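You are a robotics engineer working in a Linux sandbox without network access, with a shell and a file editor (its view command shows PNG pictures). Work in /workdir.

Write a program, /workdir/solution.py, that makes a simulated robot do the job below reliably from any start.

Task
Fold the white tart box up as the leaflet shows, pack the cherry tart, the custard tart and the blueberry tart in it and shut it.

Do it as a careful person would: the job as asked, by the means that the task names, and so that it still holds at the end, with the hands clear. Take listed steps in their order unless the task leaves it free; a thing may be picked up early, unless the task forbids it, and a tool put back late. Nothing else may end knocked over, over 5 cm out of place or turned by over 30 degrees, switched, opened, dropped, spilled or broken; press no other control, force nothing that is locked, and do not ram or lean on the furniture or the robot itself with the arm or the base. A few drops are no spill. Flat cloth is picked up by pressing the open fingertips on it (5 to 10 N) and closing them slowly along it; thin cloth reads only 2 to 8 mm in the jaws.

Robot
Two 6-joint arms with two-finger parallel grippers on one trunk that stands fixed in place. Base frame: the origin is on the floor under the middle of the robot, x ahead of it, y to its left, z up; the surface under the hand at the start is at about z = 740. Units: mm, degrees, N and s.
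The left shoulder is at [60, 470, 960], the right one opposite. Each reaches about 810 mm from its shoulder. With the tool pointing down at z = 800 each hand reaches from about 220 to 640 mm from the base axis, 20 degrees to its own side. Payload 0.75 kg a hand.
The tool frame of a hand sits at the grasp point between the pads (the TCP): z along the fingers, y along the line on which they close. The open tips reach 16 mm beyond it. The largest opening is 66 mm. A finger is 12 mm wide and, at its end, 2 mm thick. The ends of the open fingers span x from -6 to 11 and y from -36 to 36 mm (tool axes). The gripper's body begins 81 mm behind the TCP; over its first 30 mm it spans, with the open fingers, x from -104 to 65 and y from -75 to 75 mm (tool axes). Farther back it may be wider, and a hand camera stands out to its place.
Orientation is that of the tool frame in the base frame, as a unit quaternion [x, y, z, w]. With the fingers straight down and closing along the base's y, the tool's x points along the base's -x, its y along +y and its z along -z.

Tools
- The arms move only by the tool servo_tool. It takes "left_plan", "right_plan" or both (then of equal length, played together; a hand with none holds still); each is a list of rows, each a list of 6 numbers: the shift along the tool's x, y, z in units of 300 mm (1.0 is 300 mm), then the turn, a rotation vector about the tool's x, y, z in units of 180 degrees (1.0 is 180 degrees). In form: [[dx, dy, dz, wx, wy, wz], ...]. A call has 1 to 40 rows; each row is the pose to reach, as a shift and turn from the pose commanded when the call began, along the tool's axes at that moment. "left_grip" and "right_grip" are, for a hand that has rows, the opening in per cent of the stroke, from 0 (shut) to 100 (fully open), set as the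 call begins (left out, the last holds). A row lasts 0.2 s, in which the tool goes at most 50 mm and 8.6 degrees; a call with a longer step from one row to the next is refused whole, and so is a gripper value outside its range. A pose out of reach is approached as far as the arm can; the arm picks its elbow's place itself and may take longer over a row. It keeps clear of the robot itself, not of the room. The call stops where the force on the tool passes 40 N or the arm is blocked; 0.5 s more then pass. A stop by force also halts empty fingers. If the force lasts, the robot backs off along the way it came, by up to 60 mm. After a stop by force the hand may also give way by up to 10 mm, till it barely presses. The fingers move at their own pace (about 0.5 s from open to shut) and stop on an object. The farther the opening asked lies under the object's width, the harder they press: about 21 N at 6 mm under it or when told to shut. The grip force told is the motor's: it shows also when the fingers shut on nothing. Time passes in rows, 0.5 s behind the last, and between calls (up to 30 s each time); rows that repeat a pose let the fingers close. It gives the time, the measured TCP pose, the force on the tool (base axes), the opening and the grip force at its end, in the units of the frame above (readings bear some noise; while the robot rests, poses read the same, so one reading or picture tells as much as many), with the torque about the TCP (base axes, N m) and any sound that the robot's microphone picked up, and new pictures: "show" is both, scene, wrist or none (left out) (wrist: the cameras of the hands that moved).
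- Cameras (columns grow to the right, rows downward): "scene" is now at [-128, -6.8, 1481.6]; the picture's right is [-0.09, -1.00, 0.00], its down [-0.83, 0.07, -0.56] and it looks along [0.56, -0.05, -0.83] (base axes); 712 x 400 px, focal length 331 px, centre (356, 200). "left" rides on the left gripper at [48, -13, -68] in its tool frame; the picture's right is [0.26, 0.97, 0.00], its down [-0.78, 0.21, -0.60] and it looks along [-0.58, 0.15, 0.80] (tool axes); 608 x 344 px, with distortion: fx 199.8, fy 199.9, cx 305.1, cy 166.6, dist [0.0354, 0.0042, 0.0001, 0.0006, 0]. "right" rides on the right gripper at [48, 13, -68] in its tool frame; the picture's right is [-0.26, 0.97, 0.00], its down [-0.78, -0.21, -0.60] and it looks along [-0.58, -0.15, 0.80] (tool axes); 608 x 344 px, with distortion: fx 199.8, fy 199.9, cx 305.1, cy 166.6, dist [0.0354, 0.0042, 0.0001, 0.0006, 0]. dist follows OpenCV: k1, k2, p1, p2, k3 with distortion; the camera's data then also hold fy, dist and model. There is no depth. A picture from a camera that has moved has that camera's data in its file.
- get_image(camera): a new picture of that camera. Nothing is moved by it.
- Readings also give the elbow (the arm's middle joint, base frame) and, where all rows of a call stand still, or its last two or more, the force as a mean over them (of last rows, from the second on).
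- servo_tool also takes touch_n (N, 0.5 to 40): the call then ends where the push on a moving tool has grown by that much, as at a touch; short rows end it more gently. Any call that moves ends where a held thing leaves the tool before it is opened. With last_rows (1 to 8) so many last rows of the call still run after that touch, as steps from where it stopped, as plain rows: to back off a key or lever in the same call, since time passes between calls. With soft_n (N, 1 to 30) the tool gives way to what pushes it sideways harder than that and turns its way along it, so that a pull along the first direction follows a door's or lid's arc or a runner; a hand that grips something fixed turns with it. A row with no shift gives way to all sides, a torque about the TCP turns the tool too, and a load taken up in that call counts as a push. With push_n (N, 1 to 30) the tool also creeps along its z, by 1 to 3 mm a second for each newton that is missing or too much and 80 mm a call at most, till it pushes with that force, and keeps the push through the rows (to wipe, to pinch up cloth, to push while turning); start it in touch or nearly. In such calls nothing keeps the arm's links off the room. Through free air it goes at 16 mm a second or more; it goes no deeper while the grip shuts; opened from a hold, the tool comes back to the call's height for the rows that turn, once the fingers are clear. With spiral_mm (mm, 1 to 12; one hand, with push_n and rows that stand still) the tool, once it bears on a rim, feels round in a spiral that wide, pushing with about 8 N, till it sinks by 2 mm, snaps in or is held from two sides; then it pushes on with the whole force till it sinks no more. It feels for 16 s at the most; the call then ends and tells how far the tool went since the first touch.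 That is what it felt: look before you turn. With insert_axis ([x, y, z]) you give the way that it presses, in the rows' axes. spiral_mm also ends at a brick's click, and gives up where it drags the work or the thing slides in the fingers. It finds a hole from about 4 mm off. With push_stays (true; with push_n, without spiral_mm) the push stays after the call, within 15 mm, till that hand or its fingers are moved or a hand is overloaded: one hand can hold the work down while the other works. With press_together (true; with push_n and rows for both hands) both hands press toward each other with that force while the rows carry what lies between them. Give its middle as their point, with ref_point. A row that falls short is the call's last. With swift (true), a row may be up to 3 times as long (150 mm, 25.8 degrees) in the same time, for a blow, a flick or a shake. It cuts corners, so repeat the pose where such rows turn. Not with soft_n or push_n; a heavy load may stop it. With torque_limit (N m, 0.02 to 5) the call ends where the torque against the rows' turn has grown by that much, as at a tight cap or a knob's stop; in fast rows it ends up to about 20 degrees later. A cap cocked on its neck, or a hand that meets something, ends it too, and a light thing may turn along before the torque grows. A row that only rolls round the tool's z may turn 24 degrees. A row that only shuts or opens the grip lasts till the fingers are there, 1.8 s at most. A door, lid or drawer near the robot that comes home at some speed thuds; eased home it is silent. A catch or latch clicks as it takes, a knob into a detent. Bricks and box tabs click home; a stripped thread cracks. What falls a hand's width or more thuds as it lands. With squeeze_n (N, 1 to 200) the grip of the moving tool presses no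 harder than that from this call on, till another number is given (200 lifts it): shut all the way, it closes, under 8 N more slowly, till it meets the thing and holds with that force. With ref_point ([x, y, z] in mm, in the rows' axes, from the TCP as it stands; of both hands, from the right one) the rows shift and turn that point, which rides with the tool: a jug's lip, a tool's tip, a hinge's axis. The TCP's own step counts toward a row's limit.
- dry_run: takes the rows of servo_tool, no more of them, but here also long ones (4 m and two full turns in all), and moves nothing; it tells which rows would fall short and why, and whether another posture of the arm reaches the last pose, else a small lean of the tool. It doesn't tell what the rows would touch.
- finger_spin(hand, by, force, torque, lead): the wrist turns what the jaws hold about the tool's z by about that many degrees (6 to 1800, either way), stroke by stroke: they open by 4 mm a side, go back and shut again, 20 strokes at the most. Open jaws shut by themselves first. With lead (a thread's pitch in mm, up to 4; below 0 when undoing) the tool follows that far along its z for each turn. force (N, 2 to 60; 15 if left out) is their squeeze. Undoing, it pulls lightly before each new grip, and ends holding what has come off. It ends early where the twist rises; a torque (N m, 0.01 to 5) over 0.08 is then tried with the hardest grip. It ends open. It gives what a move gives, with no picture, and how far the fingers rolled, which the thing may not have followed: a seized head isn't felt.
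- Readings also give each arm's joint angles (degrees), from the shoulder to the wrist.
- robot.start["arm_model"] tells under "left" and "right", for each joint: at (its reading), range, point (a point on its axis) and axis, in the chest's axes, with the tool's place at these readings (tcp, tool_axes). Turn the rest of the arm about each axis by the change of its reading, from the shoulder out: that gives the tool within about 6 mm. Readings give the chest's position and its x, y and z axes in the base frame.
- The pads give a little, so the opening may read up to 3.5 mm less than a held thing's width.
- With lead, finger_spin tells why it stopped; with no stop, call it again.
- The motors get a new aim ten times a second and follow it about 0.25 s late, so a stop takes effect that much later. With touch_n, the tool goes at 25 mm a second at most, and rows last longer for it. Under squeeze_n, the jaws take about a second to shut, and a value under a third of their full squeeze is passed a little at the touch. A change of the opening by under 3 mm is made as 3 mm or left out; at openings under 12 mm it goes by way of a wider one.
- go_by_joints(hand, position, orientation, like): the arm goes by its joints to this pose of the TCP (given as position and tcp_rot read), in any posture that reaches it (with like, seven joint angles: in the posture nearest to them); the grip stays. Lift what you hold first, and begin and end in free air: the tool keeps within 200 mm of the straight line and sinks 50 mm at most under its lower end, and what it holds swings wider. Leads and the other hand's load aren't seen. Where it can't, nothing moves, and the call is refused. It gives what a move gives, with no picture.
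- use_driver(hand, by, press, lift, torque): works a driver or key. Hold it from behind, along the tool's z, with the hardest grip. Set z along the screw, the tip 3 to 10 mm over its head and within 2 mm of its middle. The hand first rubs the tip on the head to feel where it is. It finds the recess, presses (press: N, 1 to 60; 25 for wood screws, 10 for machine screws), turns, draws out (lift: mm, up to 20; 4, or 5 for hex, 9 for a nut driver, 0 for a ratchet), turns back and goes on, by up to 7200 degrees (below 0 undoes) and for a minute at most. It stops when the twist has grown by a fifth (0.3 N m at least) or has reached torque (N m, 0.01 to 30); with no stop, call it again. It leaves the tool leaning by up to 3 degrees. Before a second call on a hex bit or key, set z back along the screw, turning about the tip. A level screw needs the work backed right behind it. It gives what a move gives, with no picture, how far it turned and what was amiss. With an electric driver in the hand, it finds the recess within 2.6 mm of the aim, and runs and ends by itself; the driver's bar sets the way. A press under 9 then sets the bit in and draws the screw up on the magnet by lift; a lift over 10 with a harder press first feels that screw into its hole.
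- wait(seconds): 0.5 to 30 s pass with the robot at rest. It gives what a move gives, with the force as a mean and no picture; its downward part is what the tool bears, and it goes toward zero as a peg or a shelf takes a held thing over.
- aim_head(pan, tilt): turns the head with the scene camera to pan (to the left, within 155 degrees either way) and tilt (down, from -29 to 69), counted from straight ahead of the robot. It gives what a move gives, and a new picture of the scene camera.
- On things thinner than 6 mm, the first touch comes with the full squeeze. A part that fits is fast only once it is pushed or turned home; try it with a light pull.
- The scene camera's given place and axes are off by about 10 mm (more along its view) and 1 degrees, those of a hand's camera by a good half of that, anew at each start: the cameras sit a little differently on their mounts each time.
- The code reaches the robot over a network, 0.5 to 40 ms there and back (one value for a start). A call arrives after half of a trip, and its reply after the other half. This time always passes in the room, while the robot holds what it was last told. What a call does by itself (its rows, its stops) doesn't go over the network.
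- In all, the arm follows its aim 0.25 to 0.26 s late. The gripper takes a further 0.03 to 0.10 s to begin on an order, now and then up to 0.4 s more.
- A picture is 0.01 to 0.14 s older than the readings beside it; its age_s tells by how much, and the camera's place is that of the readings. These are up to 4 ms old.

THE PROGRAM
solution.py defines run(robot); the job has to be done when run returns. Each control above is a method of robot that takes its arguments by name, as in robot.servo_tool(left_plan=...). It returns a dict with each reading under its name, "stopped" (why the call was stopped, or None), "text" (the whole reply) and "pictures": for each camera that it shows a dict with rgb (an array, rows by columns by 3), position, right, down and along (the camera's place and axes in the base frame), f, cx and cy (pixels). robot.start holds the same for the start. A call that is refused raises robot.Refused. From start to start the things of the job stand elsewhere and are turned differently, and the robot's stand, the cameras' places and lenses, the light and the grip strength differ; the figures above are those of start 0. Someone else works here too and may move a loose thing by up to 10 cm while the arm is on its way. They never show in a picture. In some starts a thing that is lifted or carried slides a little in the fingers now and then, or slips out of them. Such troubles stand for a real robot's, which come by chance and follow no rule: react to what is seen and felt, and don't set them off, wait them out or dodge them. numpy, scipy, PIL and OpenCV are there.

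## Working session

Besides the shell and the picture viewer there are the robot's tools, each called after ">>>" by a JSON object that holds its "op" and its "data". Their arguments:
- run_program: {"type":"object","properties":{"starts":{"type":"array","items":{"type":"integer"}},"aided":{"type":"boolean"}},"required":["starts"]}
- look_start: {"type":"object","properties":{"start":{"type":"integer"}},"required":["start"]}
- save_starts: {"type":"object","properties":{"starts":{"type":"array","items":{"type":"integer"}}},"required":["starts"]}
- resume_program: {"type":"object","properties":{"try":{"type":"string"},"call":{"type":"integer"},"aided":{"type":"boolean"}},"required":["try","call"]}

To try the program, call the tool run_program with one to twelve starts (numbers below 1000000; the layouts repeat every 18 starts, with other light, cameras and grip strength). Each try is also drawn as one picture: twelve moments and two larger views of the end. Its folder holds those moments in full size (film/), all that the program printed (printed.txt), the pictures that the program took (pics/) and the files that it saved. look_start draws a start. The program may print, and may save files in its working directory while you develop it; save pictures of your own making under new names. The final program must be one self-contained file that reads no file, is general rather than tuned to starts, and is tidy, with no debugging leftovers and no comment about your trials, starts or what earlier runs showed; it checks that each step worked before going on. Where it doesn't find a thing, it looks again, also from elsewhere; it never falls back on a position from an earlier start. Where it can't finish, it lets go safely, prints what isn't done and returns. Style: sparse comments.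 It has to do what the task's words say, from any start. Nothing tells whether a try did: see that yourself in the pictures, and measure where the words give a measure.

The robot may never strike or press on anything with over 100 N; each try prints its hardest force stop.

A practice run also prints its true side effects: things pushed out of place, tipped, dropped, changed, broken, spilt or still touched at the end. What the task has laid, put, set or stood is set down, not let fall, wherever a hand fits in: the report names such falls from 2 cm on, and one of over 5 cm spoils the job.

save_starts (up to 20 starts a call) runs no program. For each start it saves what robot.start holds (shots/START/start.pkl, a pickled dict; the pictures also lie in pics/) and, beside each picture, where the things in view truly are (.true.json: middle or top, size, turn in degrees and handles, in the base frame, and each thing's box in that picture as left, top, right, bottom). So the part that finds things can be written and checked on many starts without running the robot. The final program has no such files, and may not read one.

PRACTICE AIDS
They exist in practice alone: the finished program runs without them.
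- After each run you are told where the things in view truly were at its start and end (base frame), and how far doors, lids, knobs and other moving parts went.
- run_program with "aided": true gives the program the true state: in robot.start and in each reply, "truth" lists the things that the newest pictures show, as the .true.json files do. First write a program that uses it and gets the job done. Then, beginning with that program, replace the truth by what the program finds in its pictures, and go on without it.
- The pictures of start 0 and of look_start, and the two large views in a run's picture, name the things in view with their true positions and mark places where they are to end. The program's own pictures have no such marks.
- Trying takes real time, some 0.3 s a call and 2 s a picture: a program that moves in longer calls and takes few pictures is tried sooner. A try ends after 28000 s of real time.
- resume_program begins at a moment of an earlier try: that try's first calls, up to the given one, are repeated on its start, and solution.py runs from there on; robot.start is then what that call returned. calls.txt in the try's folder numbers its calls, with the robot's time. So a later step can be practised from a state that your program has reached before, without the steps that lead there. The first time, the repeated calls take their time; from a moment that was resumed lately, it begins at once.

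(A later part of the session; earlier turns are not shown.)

```bash
cd /workdir && ls runs | tail -15 && cmp solution.py work/final_v1.py && echo same && cat runs/082_start95/printed.txt && ls runs/082_start95 && ls runs/082_start95/pics | wc -l
```

```text
079_start83
080_start72
081_start72
082_start84
082_start85
082_start86
082_start87
082_start88
082_start89
082_start90
082_start91
082_start92
082_start93
082_start94
082_start95
same
fold the near side: the left hand was stopped (stopped in row 2 (left hand): the force on the tool passed its limit at 40 N (the readings are from after the stop); the commanded pose is now the measured one)
fold the near side: the box has moved
set the blueberry tart aside: the blueberry tart has slipped out of the fingers
fold the near side: the box is lost from sight
Not done: fold the box, pack the tarts, shut the box (the box is lost from sight).
calls.txt
film
film.png
pics
printed.txt
solution.py
248
```

```bash
cd /workdir && wc -l src/*.py && cat src/e_job.py
```

```text
   418 src/a_base.py
    91 src/b_box.py
   400 src/c_see.py
   327 src/d_plan.py
    40 src/dev.py
   859 src/e_job.py
     4 src/f_run.py
     1 src/s.py
    83 src/x1.py
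  2223 total


# ---------------------------------------------------------------- moving the tarts and the box

PAD = TIP - [0, 0, 8]
SPOTS = [[-38, -26, 0], [32, -26, 0], [0, 28, 0]] + [[x, y, 0] for x in (-44, 0, 40) for y in (-38, 0, 38)]
BENCH, FRONT_BENCH = (435, -15, -82), (395, -30, -80)
EAR_IN = 74
SIDES_UP = {'far side': 90, 'far front ear': -36, 'far back ear': -36, 'near side': 90}
LATER = [Box(flat_pose(*BENCH), SIDES_UP), Box(flat_pose(*FRONT_BENCH), {**SIDES_UP, 'near front ear': 90})]
PLACES = [(x, y, yaw) for x in range(395, 456, 20) for y in (-45, -30, -15, 0, 20, 40, 60, 80)
          for yaw in (-88, -82, -76, -70)]
RUN_UP = np.array([[200, -25, 0], [345, -25, 0], [345, 25, 0], [200, 25, 0]])  # where the right hand comes in low


def stretch(P):
    return np.min([norm(P - shoulder(hand)[:2], axis=-1) for hand in SIGN], 0)


def shared(spot):
    return all(norm(spot - shoulder(hand)[:2]) < 650 for hand in SIGN)


class Carrier(Looker):
    def __init__(self, robot):
        super().__init__(robot)
        self.stuck = set()  # tarts that no hand can set aside for now

    def see_to(self, what, done, action, guesses=(), tries=5):
        """Repeat an action until a look shows that it has worked. By what it has felt, the action may give
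        narrower guesses for that look."""
        for attempt in range(tries):
            if done():
                return
            try:
                felt = action(attempt)
            except Failed as trouble:
                print('%s: %s' % (what, trouble))
                self.clear_hands()
                felt = None
            self.look(*felt or guesses)
        if not done():
            raise Failed('could not ' + what)

    def grasps(self, hand, kind, centre, height, axis=UP):
        """Poses with the pads across a tart's rim, at each slant and spin of the hand, and the room that each has."""
        if abs(axis[2]) > .9:
            turns = [bearing(shoulder(hand)[:2] - centre) + np.array(sorted(range(-90, 91, 15), key=abs))]
        else:
            turns = [[bearing(axis)], [bearing(-axis)]]
        return [best([flat_pose(*centre + 5 * axis[:2], turn) @ place(ry(slant) @ DOWN @ rz(spin), height * UP, PAD)
                      for turn in some], lambda T: self.ease(hand, [shift(0, 0, 68) @ T, T], OPEN - 3, [kind]))
                for some in turns for slant in (8, 16, 24, 33, 42) for spin in (180, 0)]

    def pad_height(self, centre, tilt):
        inside = abs(tf(inv(self.box.base), [*centre, TABLE])[:2]).max() < 80
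        return np.interp(tilt, [11, 34, 66, 97, 180], [13, 21, 22, 26, 9]) + CARD * inside

    def ways(self, kind, start, axis=UP):
        """A function that gives, for a goal, the hand and its two poses to take a tart there, and their room.
        A tart that has fallen over is set down so that it tips back."""
        picks = {hand: self.grasps(hand, kind, start, self.pad_height(start, tilt_of(axis)), axis) for hand in SIGN}
        limit = np.interp(tilt_of(axis), [0, 66, 180], [11, 34, 97])

        def way(goal):
            found, level = [(None, -999)], self.pad_height(goal, 0)
            for hand in [hand for hand in picks if max(room for _, room in picks[hand]) > -27]:
                for (pick, first), (put, second) in product(picks[hand], self.grasps(hand, kind, goal, level)):
                    tilt = tilt_of(put[:3, :3] @ pick[:3, :3].T @ axis)
                    awkward = tilt_of(-pick[:3, 2]) + tilt_of(-put[:3, 2]) + 4 * max(0, tilt + 11 - limit)
                    if tilt < limit:
                        put = shift(0, 0, self.pad_height(goal, tilt) - level) @ put
                        found.append(((hand, pick, put), min(0, first, second) - awkward / 12))
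            return max(found, key=lambda way: way[1])
        return way

    def move_tart(self, kind, choose):
        """Carry a tart by the way that `choose` picks, once a look from close above bears its place out."""
        for _ in range(4):
            start, axis = self.tarts[kind], self.axes[kind]
            hand, pick, put = need(choose(self.ways(kind, start, axis)))
            self.retreat(OTHER[hand])
            self.hover(hand, pick, 75, grip=OPEN, squeeze_n=200)
            self.check_tart(hand, kind)
            if kind in self.unsure or self.packed(kind):
                break
            if norm(self.tarts[kind] - start) < 14 and self.axes[kind] @ axis > .95:
                self.carry(kind, hand, shift(*self.tarts[kind] - start, 0) @ pick, put)
                return self.check_tart(hand, kind)
        raise Failed('the %s tart is not where it seemed to be' % kind)

    def carry(self, kind, hand, pick, put):
        """Take a tart softly by its sides and set it down."""
        arm, base = self.arm[hand], self.box.base
        held = lambda: 35 < arm.width < 57
        self.go(hand, shift(0, 0, 26 + 20 * (self.axes[kind][2] < .9)) @ pick)
        self.settle(hand)
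        self.go(hand, pick, step=8)
        self.unsure.add(kind)
        self.go(hand, pick, grip=30, squeeze_n=3, hold=8)
        if not held():
            self.set_down(hand, pick, 0)
            raise Failed('the fingers have missed the %s tart' % kind)
        del self.tarts[kind]
        passing = np.linspace(tf(pick, PAD), tf(put, PAD), 40)
        height = 70 if norm(self.things(())[:, None, :2] - passing[:, :2], axis=2).min() < 45 else 30
        try:
            self.hover(hand, put, height, carrying=True)
            if height > 30:
                self.box_at(self.follow(base, [self.view('scene')], ())[1].base)
            if apart(base, self.box.base, (0, 0, 0))[0] > 8:
                self.hover(hand, pick, height, carrying=True)
                put = pick
            if not held():
                raise Failed('the %s tart has slipped out of the fingers' % kind)
            self.set_down(hand, put)
        except Failed as trouble:
            if held() and 'left the tool' not in str(trouble):
                self.hover(hand, pick, height, carrying=True)
                self.set_down(hand, pick)
            raise
        finally:
            self.tarts[kind] = tf(arm.goal, PAD)[:2]

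    def set_down(self, hand, T, above=24):
        if above:
            self.go(hand, shift(0, 0, above) @ T, carrying=True)
            self.settle(hand)
            self.go(hand, T, step=8, carrying=True)
        self.go(hand, T, grip=OPEN - 3, squeeze_n=200, hold=2)
        self.rise(hand, 90)

    def clearance(self, boxes, passing=()):
        """How far each cell of the table is from the ground that some boxes and the work on them take up."""
        ground = [outline for box in [*boxes, *passing] for outline in box.corners()]
        ground += [tf(box.base, RUN_UP) for box in boxes if box.angle['near front ear'] > EAR_IN > box.angle['front']]
        return self.room.grid.distance(self.room.grid.paint(ground))

    def stuck_gap(self, *ground):
        return min([self.room.grid.read(self.clearance(*ground), self.tarts[kind])[0] - 37 for kind in self.stuck],
                   default=99)

    def free_spots(self, kind, clearance):
        """Places on the table for a tart, the nearest first."""
        grid, start = self.room.grid, self.tarts[kind]
        free = ((clearance > 48) & (self.room.edge > 38) & (self.room.obstacle > 65) & (stretch(grid.points) < 655)
                & (grid.points[..., 0] > 285) & (grid.points[..., 1] < 330))
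        for other in set(self.tarts) - {kind}:
            free &= norm(grid.points - self.tarts[other], axis=2) > 63
        spots = grid.points[free]
        while len(spots):
            spot = spots[(norm(spots - start, axis=1) + 2 * np.maximum(stretch(spots) - 600, 0)).argmin()]
            spots = spots[norm(spots - spot, axis=1) > 25]
            yield spot

    def set_aside(self, kind, *clearances):
        """Put a tart on free ground, or where the other hand can take it over."""
        def choose(way):
            rate = lambda spot: way(spot)[1] + 8
            found = best([spot for some in clearances for spot in islice(self.free_spots(kind, some), 12)], rate)
            if found[1] < -27 and not shared(self.tarts[kind]):
                found = best(islice(filter(shared, self.free_spots(kind, self.clearance([self.box]))), 12), rate)
            return way(need(found))

        self.move_tart(kind, choose)

    def clear_way(self, route):
        """Set aside the tarts that lie in the way of the box, or that its walls would put out of reach."""
        def in_the_way(kind):
            near = self.room.grid.read(now, self.tarts[kind]) < (29 if kind in self.stuck else 38)
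            return (near or self.axes[kind][2] < .9) and not self.packed(kind)

        boxes = [Box(base, self.box.angle) for base in route]
        now = self.clearance(boxes[-1:], boxes)
        early = self.box.angle['far side'] > 70 > self.box.angle['near side']
        remote = {kind for kind, centre in self.tarts.items() if early and stretch(centre) > 662}
        for _ in range(9):
            blocking = list(filter(in_the_way, self.tarts))
            if not (blocking or remote):
                return
            kind = min(blocking or remote, key=lambda kind: self.tarts[kind][1])
            remote.discard(kind)
            self.clear_hands()
            try:
                self.set_aside(kind, self.clearance(boxes[-1:] + LATER, boxes), now)
            except Failed as trouble:
                print('set the %s tart aside: %s' % (kind, trouble))
                if blocking and isinstance(trouble, NoRoom):
                    self.stuck.add(kind)
                    break
            self.find_tarts()
        raise Failed('the tarts are in the way')

    def pack(self, kind):
        """Put a tart in the box, or nearer to it if no hand gets it there in one go."""
        def choose(way):
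            others = [centre for other, centre in self.tarts.items() if other != kind]
            goal = best(tf(self.box.base, SPOTS)[:, :2], lambda spot: norm(others - spot, axis=1).min() - 58)[0]
            found = way(goal)
            if found[1] < -20:
                spots = sorted(self.free_spots(kind, self.clearance([self.box])), key=lambda spot: norm(spot - goal))
                relay, room = best(spots[:25], lambda spot: min(way(spot)[1] + 12, self.ways(kind, spot)(goal)[1] + 18))
                return way(relay) if room > found[1] + 18 else found
            return found

        if self.axes[kind][2] < .9:
            self.set_aside(kind, self.clearance([self.box]))
        else:
            self.move_tart(kind, choose)

    def pack_tarts(self):
        for _ in range(14):
            self.find_tarts()
            left = [kind for kind in TARTS if not self.packed(kind)]
            if not left:
                return
            try:
                self.pack(left[0])
            except Failed as trouble:
                print('pack the %s tart: %s' % (left[0], trouble))
            self.clear_hands()
            self.look()
        raise Failed('could not pack the %s tart' % left[0])

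    def drag(self, route):
        """Press on the flat box with the open fingertips and draw it along."""
        hand, arm = 'left', self.arm['left']
        spots = [place(rz(spin) @ DOWN, [x, 0, CARD]) for x in (-60, 0, 50) for spin in (0, 180, 90, 270)]
        spot = need(best(spots, lambda T: self.ease(hand, [base @ T for base in route[::4]], 50)))
        T = self.approach(hand, spot, grip=50)
        self.go(hand, shift(0, 0, 6) @ T)
        self.settle(hand)
        self.go(hand, T, press=8, rows=3)
        self.go(hand, route[-1] @ spot, step=10, turn=3)
        self.insist(hand)
        arm.goal = arm.pose
        self.go(hand, shift(0, 0, 4) @ arm.goal, press=0)
        self.rise(hand, 90)

    def slide(self, route):
        """Take the box by its far side and slide it along."""
        hand = 'left'
        side = Box(np.eye(4), self.box.angle).frames()['far side']
        grasps = [place(ry(lean) @ DOWN @ rz(spin), tf(side, [x, 108.5, CARD / 2]))
                  for lean in (0, -10, 10, -20, -30) for x in (-30, -55, 0, 30) for spin in (0, 180)]
        grasp = need(best(grasps, lambda T: min(self.ease(hand, [base @ T for base in route[::4]], 40, CREASES),
                                                self.ease(hand, [route[0] @ T], 40, ['far side']))))
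        T = self.approach(hand, grasp, 90, grip=40)
        self.go(hand, T)
        self.settle(hand, 1.5)
        self.go(hand, T, grip=0, squeeze_n=16, hold=4, free=False)
        try:
            self.go(hand, *[shift(0, 0, 1.5) @ base @ grasp for base in route[1:]], step=15, turn=4)
            self.settle(hand, 2)
        finally:
            self.box_at(min(route, key=lambda base: sum(apart(base @ grasp, self.arm[hand].pose))))
        self.go(hand, route[-1] @ grasp, grip=30, hold=2, free=False)
        self.rise(hand, 90)

    def route(self, goal):
        """Poses of the box on its way to a goal, near the robot and clear of the leaflet."""
        def at(t, dip, power):
            x, y, _ = (start + (goal - start) * t)[:3, 3]
            return flat_pose(x - dip * sin(180 * t), y, yaw_of(start) + turn * t ** power)

        def room(route):
            rooms = [min(self.gap_at(base), self.room.support(base[:2, 3]) - 55, base[0, 3] - min(335, start[0, 3]))
                     for base in route[2:]]
            return min(*rooms, 3 * self.stuck_gap([], [Box(base, self.box.angle) for base in route]) + 12)

        start = self.box.base
        turn = wrap(yaw_of(goal) - yaw_of(start))
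        dips = [1.4 * abs(turn), .7 * abs(turn), 0, 40]
        return best([[at(t, dip, power) for t in np.linspace(0, 1, 17)] for dip in dips for power in (.6, 1, 2, 4)],
                    room)[0]

    def gap_at(self, base):
        return self.room.gap(Box(base, self.box.angle).rims()) - 18

    def room_at(self, base, rooms):
        """The least of the rooms that a step would have with the box elsewhere, and no tart or other hand about."""
        box = self.box
        self.box, self.alone = Box(base, box.angle), True
        least = min(self.room.support(base[:2, 3]) - 50, self.stuck_gap([self.box]))
        for room in rooms():
            least = min(least, room)
            if least < -40:
                break
        self.box, self.alone = box, False
        return least

    def better_place(self, rooms, bench):
        """Where a step has more room than it has now, if it needs more."""
        start = self.box.base
        here = self.room_at(start, rooms)
        if here > -8:
            return None
        if self.box.angle['far side'] < 70:
            shifts = [(x, y) for x in range(-120, 121, 20) for y in range(-160, 161, 20)]
            places = [shift(*d, 0) @ start for d in sorted(shifts, key=norm)]
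< truncated lines 311-573 >
...r %s ear' % end, 'near %s ear' % end]

        def rooms():
            yield from self.hold_rooms(OTHER[hand], *holder)
            yield from (self.ear_grasp(hand, ear)[1] + 6 for ear in ears if self.box.angle[ear] < EAR_IN)

        def action(_):
            self.bring(rooms, bench)
            self.hold(OTHER[hand], *holder, width=50 * (end == 'back'))
            if self.twist_ear(hand, ear):
                self.box.angle[ear] = 87.
                return [span(ear, 64, 108)]

        for ear in ears:
            self.see_to('fold the ' + ear, lambda: self.box.angle[ear] > EAR_IN, action, [span(ear, -52, 108)])
        self.clear_hands()

    def at_front(self, turn, finger, x, z, slant, width=0):
        """The right hand with its jaws along the box; finger 1 is the one ahead, -1 the one behind."""
        return self.box.base @ place(ry(slant) @ DOWN @ rz(turn), [x, 0, z], fingertip(-finger * np.sign(turn), width))

    def curling_turn(self):
        return best((90, -90), lambda turn: self.ease('right', [
            self.at_front(turn, 1, 215, 4, 45), self.at_front(turn, -1, 91, 41, 0, 40),
            self.at_front(turn, -1, 91, 2, 0, 30)], 30, CREASES))

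    def raise_front(self, turn):
        """Stand the front wall up, with one finger behind it and the other over the inner wall."""
        hand, angle = 'right', self.box.angle
        lead, trail = partial(self.at_front, turn, 1), partial(self.at_front, turn, -1)
        stroke = lambda *path: self.go(hand, *[lead(x, z, 45) for x, z in path], step=6, free=False)
        if angle['front'] > 30 and angle['top'] + angle['inner'] > 70:
            self.go(hand, self.approach(hand, inv(self.box.base) @ trail(150, 50, 45, 46), 110, grip=46), step=15)
            return self.jaws_at(turn, (116, 27, 45, 46), (103, 34, 45, 46), (88, 36, 45, 46), (88, 40, 45, 32))
        if angle['front'] < 15:
            self.go(hand, self.approach(hand, inv(self.box.base) @ lead(216, 3.5, 45), grip=0), step=15)
            self.settle(hand)
            stroke((191, 3.5))
            stroke((187, 17), (180, 32), (167, 48))
        else:
            self.approach(hand, inv(self.box.base) @ lead(200, 20, 45), 130, grip=0)
            stroke((200, 20))
        stroke((165, 4), (143, 3))
        stroke((140, 14), (133, 28), (122, 40), (110, 48), (100, 51))
        self.jaws_at(turn, (103, 55, 45, 13), (101, 52, 45, 28))
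        for x, z in ((76, 70), (70, 64), (67, 56), (70, 57)):
            self.go(hand, lead(x, z, 45, 28), step=5, free=False)

    def jaws_at(self, turn, *steps):
        """Lead the right hand's outer fingertip along the front wall: x, z, slant and opening for each step."""
        for x, z, slant, width in steps:
            T = self.at_front(turn, -1, x, z, slant, width)
            self.go('right', T, grip=width, step=8, turn=4, rows=3, free=False)

    def curl_front(self, turn):
        """Curl the front wall up and the inner wall over and down."""
        hand, trail, jaws = 'right', partial(self.at_front, turn, -1), partial(self.jaws_at, turn)
        self.raise_front(turn)
        # The narrow top of the wall is creased first, or the inner wall would take all of the bending.
        jaws((88, 44, 45, 22), (87, 46, 45, 16))
        for force in (8, 14, 19):
            self.go(hand, trail(87, 46, 45, 16), press=force, at=fingertip(-np.sign(turn), 16), rows=3, hold=2)
        self.wait(4)
        self.go(hand, trail(89, 46, 45, 16), press=0, rows=3, free=False)
        jaws((92, 40, 40, 26), (95, 33, 22, 38), (94, 25, 0, 42))

    def seat_tabs(self, turn):
        """Squeeze the foot of the double wall, which brings the tabs over their slots, and pull it down."""
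        hand, trail, jaws = 'right', partial(self.at_front, turn, -1), partial(self.jaws_at, turn)
        jaws((93, 15, 0, 35), (92, 9, 0, 30), (92, 7, 0, 23), (92, 7, 0, 16), (92, 8, 0, 10))
        self.go(hand, trail(91, 9, 0, 9), grip=0, rows=3, hold=3, free=False)
        for force in (8, 14, 20, 26):
            if self.clicks < 2:
                self.go(hand, trail(91, 6, 0, 9), press=force, rows=3, hold=2)
        self.go(hand, trail(91, 8, 0, 9), press=0, rows=3, free=False)
        jaws((95, 9, 0, 20))
        self.go(hand, trail(95, 90, 0, 20), free=False)
        self.box.angle.update(LOCKED)

    def press_top(self):
        self.clear_hands()
        self.hold('right', 86, 20, 55, OPEN)
        for force in (22, 27, 30):
            if self.clicks < 2:
                self.go('right', self.arm['right'].goal, press=force, rows=4, hold=3)
        self.clear_hands()

    def lock_front(self):
        def rooms():
            yield self.room.support(tf(self.box.base, [92, 0, 0])) - 33
            yield from self.hold_rooms('left', -50, 30)
            yield self.curling_turn()[1]

        def action(attempt):
            curled = self.box.angle['inner'] > 85
            if curled and attempt % 2:
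                return self.press_top()
            if attempt > 1 and not curled:
                self.raise_inner()
            self.bring(rooms)
            self.hold('left', -50, 30, width=30)
            turn = need(self.curling_turn())
            if curled:
                T = self.approach('right', inv(self.box.base) @ self.at_front(turn, -1, 99, 25, 0, 42), grip=42)
                self.go('right', T, step=15)
            else:
                self.curl_front(turn)
            self.seat_tabs(turn)

        self.clicks = 0
        self.see_to('lock the front wall', lambda: self.clicks > 1, action, [FRONT_STATES], 8)
        self.box.angle.update(LOCKED)
        self.clear_hands()


# ---------------------------------------------------------------- the lid

SHUT = {'back': 88., 'lid': 93., 'flap': 86.}
TUCKED_OR_NOT = ([Hidden(lid=lid, flap=92) for lid in (81, 85, 89)]
                 + [{'lid': lid, 'flap': flap} for lid in (77, 81, 85, 89) for flap in (52, 40, 25, 10)])
LID_STATES = [[Hidden(SHUT)] + [{'back': back, 'lid': lid, 'flap': flap} for back in range(34, 89, 6)
                                for lid in range(0, 91, 6) for flap in (56, 10)],
              [Hidden({'near wing': 91})] + span('near wing', 0, 24),
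              [Hidden({'far wing': 91})] + span('far wing', 0, 24)]


class Job(Folder):
    def wing_held(self, side, lean, slip, angle):
        """The left hand on a wing while the lid is swung up about the back wall's crease."""
        hinge = self.box.crease('back')
        turn = lambda a: hinge @ pose(rx(a)) @ inv(hinge) @ self.box.base
        wing = Box(np.eye(4), {**self.box.angle, 'back': 0}).frames()['far wing' if side > 0 else 'near wing']
        p = tf(turn(angle), tf(wing, [-204, 104 * side, CARD / 2]))
        return place(turn(angle - slip * angle / 55)[:3, :3] @ ry(-lean) @ DOWN @ rz(180), p)

    def wing_grasp(self):
        return best([(side, lean, slip) for lean, slip in ((35, 0), (35, 12), (25, 20)) for side in (1, -1)],
                    lambda way: self.ease('left', [self.wing_held(*way, a) for a in (0, 18, 36, 55)], 30, CREASES))

    def lift_lid(self):
        hand, way = 'left', need(self.wing_grasp())
        held = lambda *angles: [self.wing_held(*way, a) for a in angles]
        now = self.box.angle['back']
        self.go(hand, self.approach(hand, inv(self.box.base) @ held(now)[0], grip=30), step=15)
        self.settle(hand, 1.5)
        self.go(hand, *held(now), grip=0, squeeze_n=14, hold=3)
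        self.go(hand, *held(*np.linspace(now, 55, 13)[1:]), free=False)
        self.wait(3)
        self.go(hand, *held(*np.linspace(55, 27, 6)[1:]), free=False)
        self.go(hand, *held(27), grip=26, hold=2, free=False)
        self.go(hand, self.arm[hand].goal @ shift(0, 0, -50))
        self.rise(hand, 150)

    def behind(self, x, z, tilt, width=OPEN):
        """The left hand from behind the box, its jaws one above the other and the upper fingertip at x, z."""
        return self.box.base @ place(ry(-tilt) @ DOWN @ rz(-90), [x, 0, z], fingertip(-1, width))

    def under_lid(self, radius, angle, tilt, width=OPEN):
        """The same with the fingertip under the lid, which is in line with the back wall."""
        x, z = -89 - radius * cos(angle) - 3 * sin(angle), 1.5 + radius * sin(angle) - 3 * cos(angle)
        return self.behind(x, z, tilt, width)

    def raise_back(self):
        hand, under, now = 'left', self.under_lid, self.box.angle['back']
        self.go(hand, self.approach(hand, inv(self.box.base) @ under(255, now - 5, 60, 0), 150 + 2 * now, grip=0))
        self.settle(hand, 2)
        self.go(hand, under(203, now - 5, 60, 0), under(203, max(now, 30), 60, 0), under(203, 45, 65, 0), step=12)
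        self.go(hand, under(195, 60, 70), grip=OPEN, step=12)
        self.go(hand, under(100, 66, 70), step=12)
        self.go(hand, under(92, 80, 70), under(92, 95, 70), step=6)
        self.wait(4)
        self.go(hand, *[under(100, a, 72) for a in (80, 65, 55)], under(135, 42, 75), step=10)
        self.go(hand, under(150, 36, 75), self.behind(-300, 110, 75), step=12)
        self.box.angle['back'] = 42.

    def lid_rooms(self):
        yield from self.hold_rooms('right', 80, 45, 60)
        yield self.ease('left', [self.under_lid(255, 13, 60, 0), self.under_lid(195, 60, 70),
                                 self.behind(-300, 110, 75), self.under_lid(92, 95, 70)], OPEN, CREASES)
        yield self.wing_grasp()[1] if self.box.angle['back'] < 14 else self.tucking_turn()[1]

    def open_lid(self):
        def action(_):
            self.bring(self.lid_rooms)
            self.hold('right', 30, 15)
            self.lift_lid() if self.box.angle['back'] < 14 else self.raise_back()

        self.clear_hands()
        self.see_to('raise the back wall', lambda: self.box.angle['back'] > 35, action, [span('back', 0, 56)], 6)
        self.clear_hands()

    def at_flap(self, turn, elevation, fold):
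        """The right hand astride the flap's crease, one fingertip on the lid and one on the flap, and its opening."""
        def lid(u, v):
            return -89 + u * cos(elevation) - v * sin(elevation), 54.5 + u * sin(elevation) + v * cos(elevation)

        x, z = lid(168.4 + 32 * cos(fold) + 1.5 * sin(fold), 1.5 * cos(fold) - 32 * sin(fold))
        back, up = np.subtract(lid(143, 1.5), (x, z)) * [-1, 1]
        width = np.hypot(back, up)
        return self.at_front(turn, -1, x, z, max(25, deg(np.arctan2(up, back))), width), width

    def tucking_turn(self):
        return best((90, -90), lambda turn: self.ease('right', [self.at_flap(turn, *state)[0] for state in
                                                                ((42, 60), (20, 112), (12, 108))], 50, CREASES))

    def tip_lid(self):
        """The left hand tips the lid over and stays behind the box, while the right one pins it."""
        under = partial(self.under_lid, width=54)
        self.hold('right', 83, 45, 57, 40)
        self.go('left', self.approach('left', inv(self.box.base) @ self.behind(-300, 110, 75), 200, grip=54))
        self.go('left', under(150, 36, 75), under(135, 42, 75), under(100, 55, 72), under(92, 70, 70),
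                under(92, 90, 70), step=8)
        self.go('left', *[self.behind(-92 + 54 * cos(t), 44 + 54 * sin(t), t, 54) for t in (70, 60, 50, 40)], step=3)
        self.box.angle.update({'back': 90., 'lid': 56., 'near back ear': 90., 'far back ear': 90.})
        T = self.arm['right'].goal
        self.go('right', shift(0, 0, 4) @ T, press=0, rows=2)
        self.go('right', T @ shift(0, 0, -30), shift(0, 0, -25) @ T @ shift(0, 0, -90))
        self.rise('right', 190)
        self.look(span('lid', 40, 76), span('flap', 0, 80))

    def tuck_flap(self, turn):
        """The right hand bends the flap in and brings the lid down until the flap is behind the inner wall."""
        hand, fold = 'right', min(self.box.angle['flap'], 62)
        self.swing(hand, self.at_flap(turn, 42, fold)[0], grip=62)
        self.settle(hand, 1.5)
        for state in ((30, 62), (25, 80), (22, 97), (21, 118), (17, 118), (12, 112)):
            T, width = self.at_flap(turn, *state)
            self.go(hand, T, grip=width, step=5, turn=4, rows=3, free=False)
        # Were the jaws opened first, the lid would rise and let the flap out.
        self.go(hand, self.at_front(turn, 1, 51, 82, 35, width), self.at_front(turn, 1, 51, 75, 20, width), free=False)
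        self.go(hand, self.at_front(turn, 1, 51, 73, 20, 56), grip=56, rows=4, free=False)
        self.box.angle.update(back=88., lid=85., flap=92.)

    def tucked(self):
        return self.box.angle['back'] + self.box.angle['lid'] > 160 and self.box.angle['flap'] > 75

    def close_lid(self, attempt):
        if not self.tucked():
            self.bring(self.lid_rooms)
        turn = need(self.tucking_turn())
        on_lid = lambda z: self.at_front(turn, 1, 51, z, 20, 56)
        if self.tucked():
            self.approach('right', inv(self.box.base) @ on_lid(73), grip=56)
        else:
            self.tip_lid()
            self.tuck_flap(turn)
            self.look(TUCKED_OR_NOT)
        if self.tucked() or attempt > 1:
            self.go('right', on_lid(60), step=4, free=False)
            self.go('right', on_lid(55), press=8, at=fingertip(-np.sign(turn), 56), rows=4)
            self.wait(10)
            self.box.angle.update(SHUT)
            if not self.parked('left'):
                self.go('left', self.arm['left'].goal @ shift(0, 0, -60), step=10)
            self.go('right', on_lid(62), press=0, rows=3)
        self.rise('right', 110 if self.tucked() else 200)
        self.clear_hands()
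        self.wait(5)

    def is_shut(self):
        angle = self.box.angle
        return self.tucked() and angle['back'] + angle['lid'] > 175 and min(angle['near wing'], angle['far wing']) > 70

    def bench_rooms(self):
        yield self.lifting_stance('right', 'inner')[0][1]
        yield from self.crease_rooms('near side')

    def fold_box(self):
        self.get_bearings()
        self.crease('far side', 84)
        self.bring(self.bench_rooms)
        if self.surveys < 2:
            self.survey(6)
        self.crease('near side', 84)
        self.raise_inner()
        self.fold_ears('front')
        self.lock_front()
        self.fold_ears('back')
        for wing in ('far wing', 'near wing'):
            self.crease(wing, 83)
        self.crease('flap', 50)
        self.open_lid()

    def shut_box(self):
        self.see_to('shut the lid', self.is_shut, self.close_lid, LID_STATES, 4)

    def do(self):
        stages = {'fold the box': self.fold_box, 'pack the tarts': self.pack_tarts, 'shut the box': self.shut_box}
        for i, stage in enumerate(stages.values()):
            try:
                stage()
            except Exception as trouble:
                print('Not done: %s (%s).' % (', '.join(list(stages)[i:]), trouble))
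                with suppress(Exception):
                    self.clear_hands()
                return
        print('The box is folded, packed and shut.')
```

```bash
cd /workdir && sed -n 308,575p src/e_job.py
```

```text
        """Get the box to where a step has room, and the tarts out of its way."""
        self.stuck = set()
        for attempt in range(7):
            goal = self.better_place(rooms, bench) if attempt < 6 else None
            try:
                if goal is None:
                    self.clear_way([self.box.base])
                    if min(norm(self.box.base[:2, 3] - known[:2]) for known in self.calibration.places) > 160:
                        self.survey(6)
                    return
                self.find_tarts()
                route = self.route(goal)
                self.clear_way(route)
                self.drag(route) if self.box.angle['far side'] < 70 else self.slide(route)
            except Failed as trouble:
                print('make room: %s' % trouble)
                self.clear_hands()
            self.look()
        raise Failed('no room can be made for the next step')


# ---------------------------------------------------------------- folding

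def fingertip(side, width=OPEN):
    return TIP + [0, side * width / 2, 0]


class Stance:
    """Poses of a hand that rolls about its inner fingertip, which stands just behind a crease."""

    def __init__(self, box, name, along, flip, lean, inset):
        self.box, self.name, self.flip = box, name, flip
        self.foot = np.array([along, -inset, 0.])
        self.R = ry(lean) @ DOWN @ rz(90 - 90 * flip)
        self.floor = CARD

    def frame(self):
        return self.box.crease(self.name) @ shift(0, 0, -CARD / 2)

    def at(self, width):
        return fingertip(-self.flip, width)

    def pose(self, roll, width, height=CARD):
        return self.frame() @ place(rx(roll) @ self.R, self.foot + [0, 0, height + self.floor - CARD], self.at(width))

    def settle_on(self, T, width):
        """Take the place where the fingertip has come to stand; gives the hand's roll there."""
        p = tf(inv(self.frame()) @ T, self.at(width))
        self.foot[:2], self.floor = p[:2], p[2]
        return deg(np.arcsin(self.flip * T[2, 1]))


STANDS = {'far side': (-45, -65, -15, 15, 45, 65), 'near side': (45, 65, 25, 0, -25, -50), 'far wing': (0, 30),
          'near wing': (0, -30), 'flap': (0, 30, -30), 'inner': (0, -20, 20, -50, 50)}
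FRONT = ('front', 'top', 'inner')
FRONT_STATES = [LOCKED] + [{'front': a, 'top': share * a, 'inner': b}
                           for a in range(0, 61, 6) for share in (0, .6, 1) for b in (18, 36, 54, 70)]


class Folder(Carrier):
    def __init__(self, robot):
        super().__init__(robot)
        self.lifted, self.shallow = set(), set()

    def stance(self, hand, name, inset, rolls, spare=0):
        """How the hand best stands astride a crease, one fingertip `inset` behind it, and the room that it has."""
        def room(stance):
            outer = tf(stance.pose(0, OPEN), fingertip(stance.flip))
            poses = [stance.pose(0, OPEN, 90)] + [stance.pose(roll, width) for roll, width in rolls]
            return min(2 * (self.room.support(outer) - 16), self.ease(hand, poses, OPEN, (name, 'inner')) + spare)

        return best([Stance(self.box, name, along, flip, lean, inset)
                     for lean in (0, 6, -6, 12, -12) for along in STANDS[name] for flip in (1, -1)], room)

    def lifting_stance(self, hand, name, slips=0):
        """After slips the hand stands closer to the crease, or more upright at the cost of some room."""
        reach, angle = (51, 40) if name == 'inner' else (length_of(name), 53)
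        inset = 3.5 if slips % 2 else min(11, 62 - reach)
        rolls = [(-4, OPEN), (angle / 2, 60), (angle, 60)]
        return self.stance(hand, name, inset, rolls, 12 * (slips % 4 > 1)), reach, angle

    def folding_stance(self, hand, name, deepest=OPEN):
        """The flap is folded to 120 degrees only, so that its spring holds the lid; all else to 154."""
        last, inset = (27, 12) if name == 'flap' else (48, (length_of(name) * sin(16) + CARD) / cos(48))
        inset = min(inset, deepest)
        return self.stance(hand, name, inset, [(0, OPEN), (last / 2, 30), (last, 12)]), inset, last

    def crease_rooms(self, name):
        if self.box.angle[name] < 20:
            yield self.lifting_stance('left', name)[0][1]
        yield self.folding_stance('left', name)[0][1] + 10

    def stand(self, hand, stance, roll, width, force):
        self.approach(hand, inv(self.box.base) @ stance.pose(roll, width), 90, grip=width)
        self.go(hand, stance.pose(roll, width, 30), stance.pose(roll, width, 8), step=10)
        self.settle(hand)
        self.go(hand, stance.pose(roll, width, 3.5), press=force, rows=4, at=stance.at(width * .6))

    def roll_to(self, hand, stance, roll, width, brace=0, press=20, **options):
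        """Roll about the pressed inner fingertip; brace takes part of the jaws' pull off that fingertip."""
        self.go(hand, stance.pose(roll, width), press=press, at=stance.at(width),
                push=-brace * stance.frame()[:2, 1], turn=4, rows=2, **options)

    def drop_edge(self, hand, stance):
        arm = self.arm[hand]
        roll = stance.settle_on(arm.pose, arm.width)
        widths = np.linspace(arm.width, OPEN, 2 + int((OPEN - arm.width) / 9))[1:]
        self.roll_to(hand, stance, roll, arm.width, press=12)
        for roll, width in [(roll, w) for w in widths] + [(3, OPEN)]:
            self.roll_to(hand, stance, roll, width, press=10, grip=width)
        self.go(hand, stance.pose(3, OPEN, 10), press=0, rows=2)
        self.go(hand, stance.pose(0, OPEN, 80))

    def lift_edge(self, hand, name, attempt):
        """Raise a panel off the table: one fingertip pins the card behind the crease, the other presses on the
        panel's edge from outside and lifts it as the hand rolls."""
        arm, flat = self.arm[hand], self.box.angle[name] < 4
        found, reach, angle = self.lifting_stance(hand, name, attempt * flat)
        stance = need(found)
        width = reach - stance.foot[1] + 4
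        self.stand(hand, stance, -4, width, 14)
        level = stance.settle_on(arm.pose, arm.width)
        heights = lambda: tf(arm.pose, [fingertip(stance.flip, arm.width), stance.at(arm.width)])[:, 2]
        ground, inner = heights()
        # Shift the load to the inner fingertip until the outer one barely touches the table.
        for level in level + np.arange(1, 8) * .45:
            self.roll_to(hand, stance, level, width)
            before, (outer, inner) = inner, heights()
            ground = min(ground, outer)
            if outer > ground + .3 and inner > before - .25:
                break
        stance.settle_on(arm.pose, arm.width)
        self.roll_to(hand, stance, level, width - 4, 2, grip=reach - 10, squeeze_n=11 if flat else 7.5, hold=2)
        for roll in (level + .8, angle * .35, angle * .7, angle):
            if arm.width > reach - 6:
                self.roll_to(hand, stance, roll, arm.width - (roll > 5) * 2, 4)
        if arm.width > reach - 6 and arm.grip_force > 2.5:
            self.lifted.add(name)
        self.wait(3)
        self.drop_edge(hand, stance)

    def fold_over(self, hand, name):
        """Fold a raised panel: one fingertip pins the card behind the crease, the other closes on the panel and
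        stands it up, and the hand rolls over with it."""
        arm, edge = self.arm[hand], length_of(name) * cos(self.box.angle[name])
        found, inset, last = self.folding_stance(hand, name, OPEN - 6 - edge)
        stance = need(found)
        self.stand(hand, stance, -1, OPEN, 16)
        stance.settle_on(arm.pose, arm.width)
        roll, stuck = -1.5, False
        for _ in range(14):
            if arm.width < inset * cos(roll) + 17:
                break
            if stuck and roll >= last:
                return self.drop_edge(hand, stance)
            roll, aim = min(roll + 17 * stuck, last), arm.width - 7
            self.roll_to(hand, stance, roll, aim + 3 * stuck, 2, grip=aim, squeeze_n=12)
            stuck = arm.width > aim + 3.5 and arm.grip_force > 7
        self.roll_to(hand, stance, last, arm.width)
        if arm.width > 24:
            self.roll_to(hand, stance, last, arm.width / 2 + 4, grip=arm.width / 2 + 4)
        if name == 'flap':
            self.roll_to(hand, stance, last, inset * cos(last), grip=inset * cos(last), hold=3)
        else:
            self.roll_to(hand, stance, last, 3 + inset / 5, grip=0, squeeze_n=200 if 'side' in name else 14, hold=3)
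            self.wait(5)
        self.roll_to(hand, stance, last, arm.width, press=9)
        for roll, width in ((last, arm.width + 9), (last / 2, inset + 14), (0, inset + 22)):
            self.roll_to(hand, stance, roll, width, press=9, grip=width)
        self.go(hand, stance.pose(0, width, 10), press=0, rows=2)
        self.go(hand, stance.pose(0, width + 16, 24), stance.pose(0, width + 16, 80), grip=width + 16)
        # From a low start the jaws can't reach far enough in to push a side's ears out of the way.
        self.shallow = {name} if 'side' in name and edge > 35 else set()

    def crease(self, name, enough):
        """Fold a flat panel so far that it stays up."""
        def action(attempt):
            self.bring(partial(self.crease_rooms, name))
            if self.box.angle[name] < 20:
                self.lift_edge('left', name, attempt)
            else:
                self.fold_over('left', name)

        ears = [ear for ear in CREASES if PANELS[ear][0] == name]
        states = [{**state, **dict.fromkeys(ears, bent)} for state in span(name, 0, 108)
                  for bent in ((0, -36) if ears and state[name] > 70 else (0,))]
        self.see_to('fold the ' + name, lambda: self.box.angle[name] > enough and name not in self.shallow, action,
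                    [states] + [span(ear, -52, 0) for ear in ears], 10)

    def raise_inner(self):
        """Make the inner wall stand off the table, so that a finger gets under it. The pictures may show too
        little of this, so it also counts that the jaws have held its edge on the way up."""
        def action(attempt):
            self.bring(lambda: [self.lifting_stance('right', 'inner')[0][1]])
            self.lift_edge('right', 'inner', attempt)

        raised = lambda: sum(self.box.angle[name] for name in FRONT)
        self.lifted.discard('inner')
        self.clear_hands()
        self.see_to('raise the inner wall', lambda: raised() > 10 or 'inner' in self.lifted, action,
                    [span('inner', 0, 40)], 8)
        self.clear_hands()

    def holding(self, hand, x, slant, z=CARD):
        return place(ry(SIGN[hand] * slant) @ DOWN @ rz(180 * (hand == 'left')), [x, 0, z + 2])

    def hold_rooms(self, hand, x, slant, z=CARD):
        T = self.box.base @ self.holding(hand, x, slant, z)
        yield 2 * (self.room.support(tf(T, TIP)) - 18)
        yield self.ease(hand, [shift(0, 0, 60) @ T, T], 0, CREASES)

    def hold(self, hand, x, slant, z=CARD, width=0):
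        """Pin the box to the table with the fingertips, the hand leaning away along it."""
        if not self.arm[hand].press:
            self.retreat(OTHER[hand])
            T = self.approach(hand, self.holding(hand, x, slant, z), grip=width)
            self.go(hand, shift(0, 0, 5) @ T)
            self.settle(hand, 1.5)
            self.go(hand, T, press=15, rows=4)

    def ear_held(self, name, grasp, angle):
        box, side = self.box, PANELS[name][0]
        upright = box.crease(side) @ pose(rx(90)) @ inv(PANELS[side][1]) @ PANELS[name][1]
        return blend(box.crease(name), upright, min(1, abs(angle - box.angle[name]) / 30)) @ pose(rx(angle)) @ grasp

    def ear_grasp(self, hand, name):
        up = np.sign(self.box.crease(name)[2, 0])
        grasps = [place(rz(-up * slant) @ ry(-90 * up) @ rz(spin), [up * 11, 40 - slant / 8, 0])
                  for slant in (10, 20, 0, 30, -10, -20) for spin in (90, -90)]

        def room(grasp):
            poses = [self.ear_held(name, grasp, a) for a in np.linspace(self.box.angle[name], 150, 7)]
            return self.ease(hand, [shift(0, 0, 55) @ poses[0]] + poses, 20, (name, PANELS[name][0]))

        return best(grasps, room)

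    def twist_ear(self, hand, name):
        """Take an ear by its faces and twist it round its upright crease; gives whether the jaws kept hold."""
        grasp = need(self.ear_grasp(hand, name))
        held = lambda *angles: [self.ear_held(name, grasp, a) for a in angles]
        self.approach(hand, inv(self.box.base) @ held(self.box.angle[name])[0], 90, grip=36)
        now = self.box.angle[name]
        self.go(hand, *held(now), step=15)
        self.settle(hand, 1.5)
        self.go(hand, *held(now), grip=0, squeeze_n=18, hold=4, free=False)
        self.go(hand, *held(*np.linspace(now, 150, 20)[1:]), free=False)
        self.wait(4)
        kept = self.arm[hand].width > 1.2
        self.go(hand, *held(*np.linspace(150, 88, 8)[1:]), free=False)
        self.go(hand, *held(88), grip=24, hold=2, free=False)
        self.rise(hand, 90)
        return kept

    def fold_ears(self, end):
        hand, holder, bench = ('right', (-50, 30), FRONT_BENCH) if end == 'front' else ('left', (86, 30, 55), BENCH)
        ears = ['far %s ear' % end, 'near %s ear' % end]

        def rooms():
            yield from self.hold_rooms(OTHER[hand], *holder)
            yield from (self.ear_grasp(hand, ear)[1] + 6 for ear in ears if self.box.angle[ear] < EAR_IN)

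        def action(_):
            self.bring(rooms, bench)
            self.hold(OTHER[hand], *holder, width=50 * (end == 'back'))
            if self.twist_ear(hand, ear):
                self.box.angle[ear] = 87.
                return [span(ear, 64, 108)]
```

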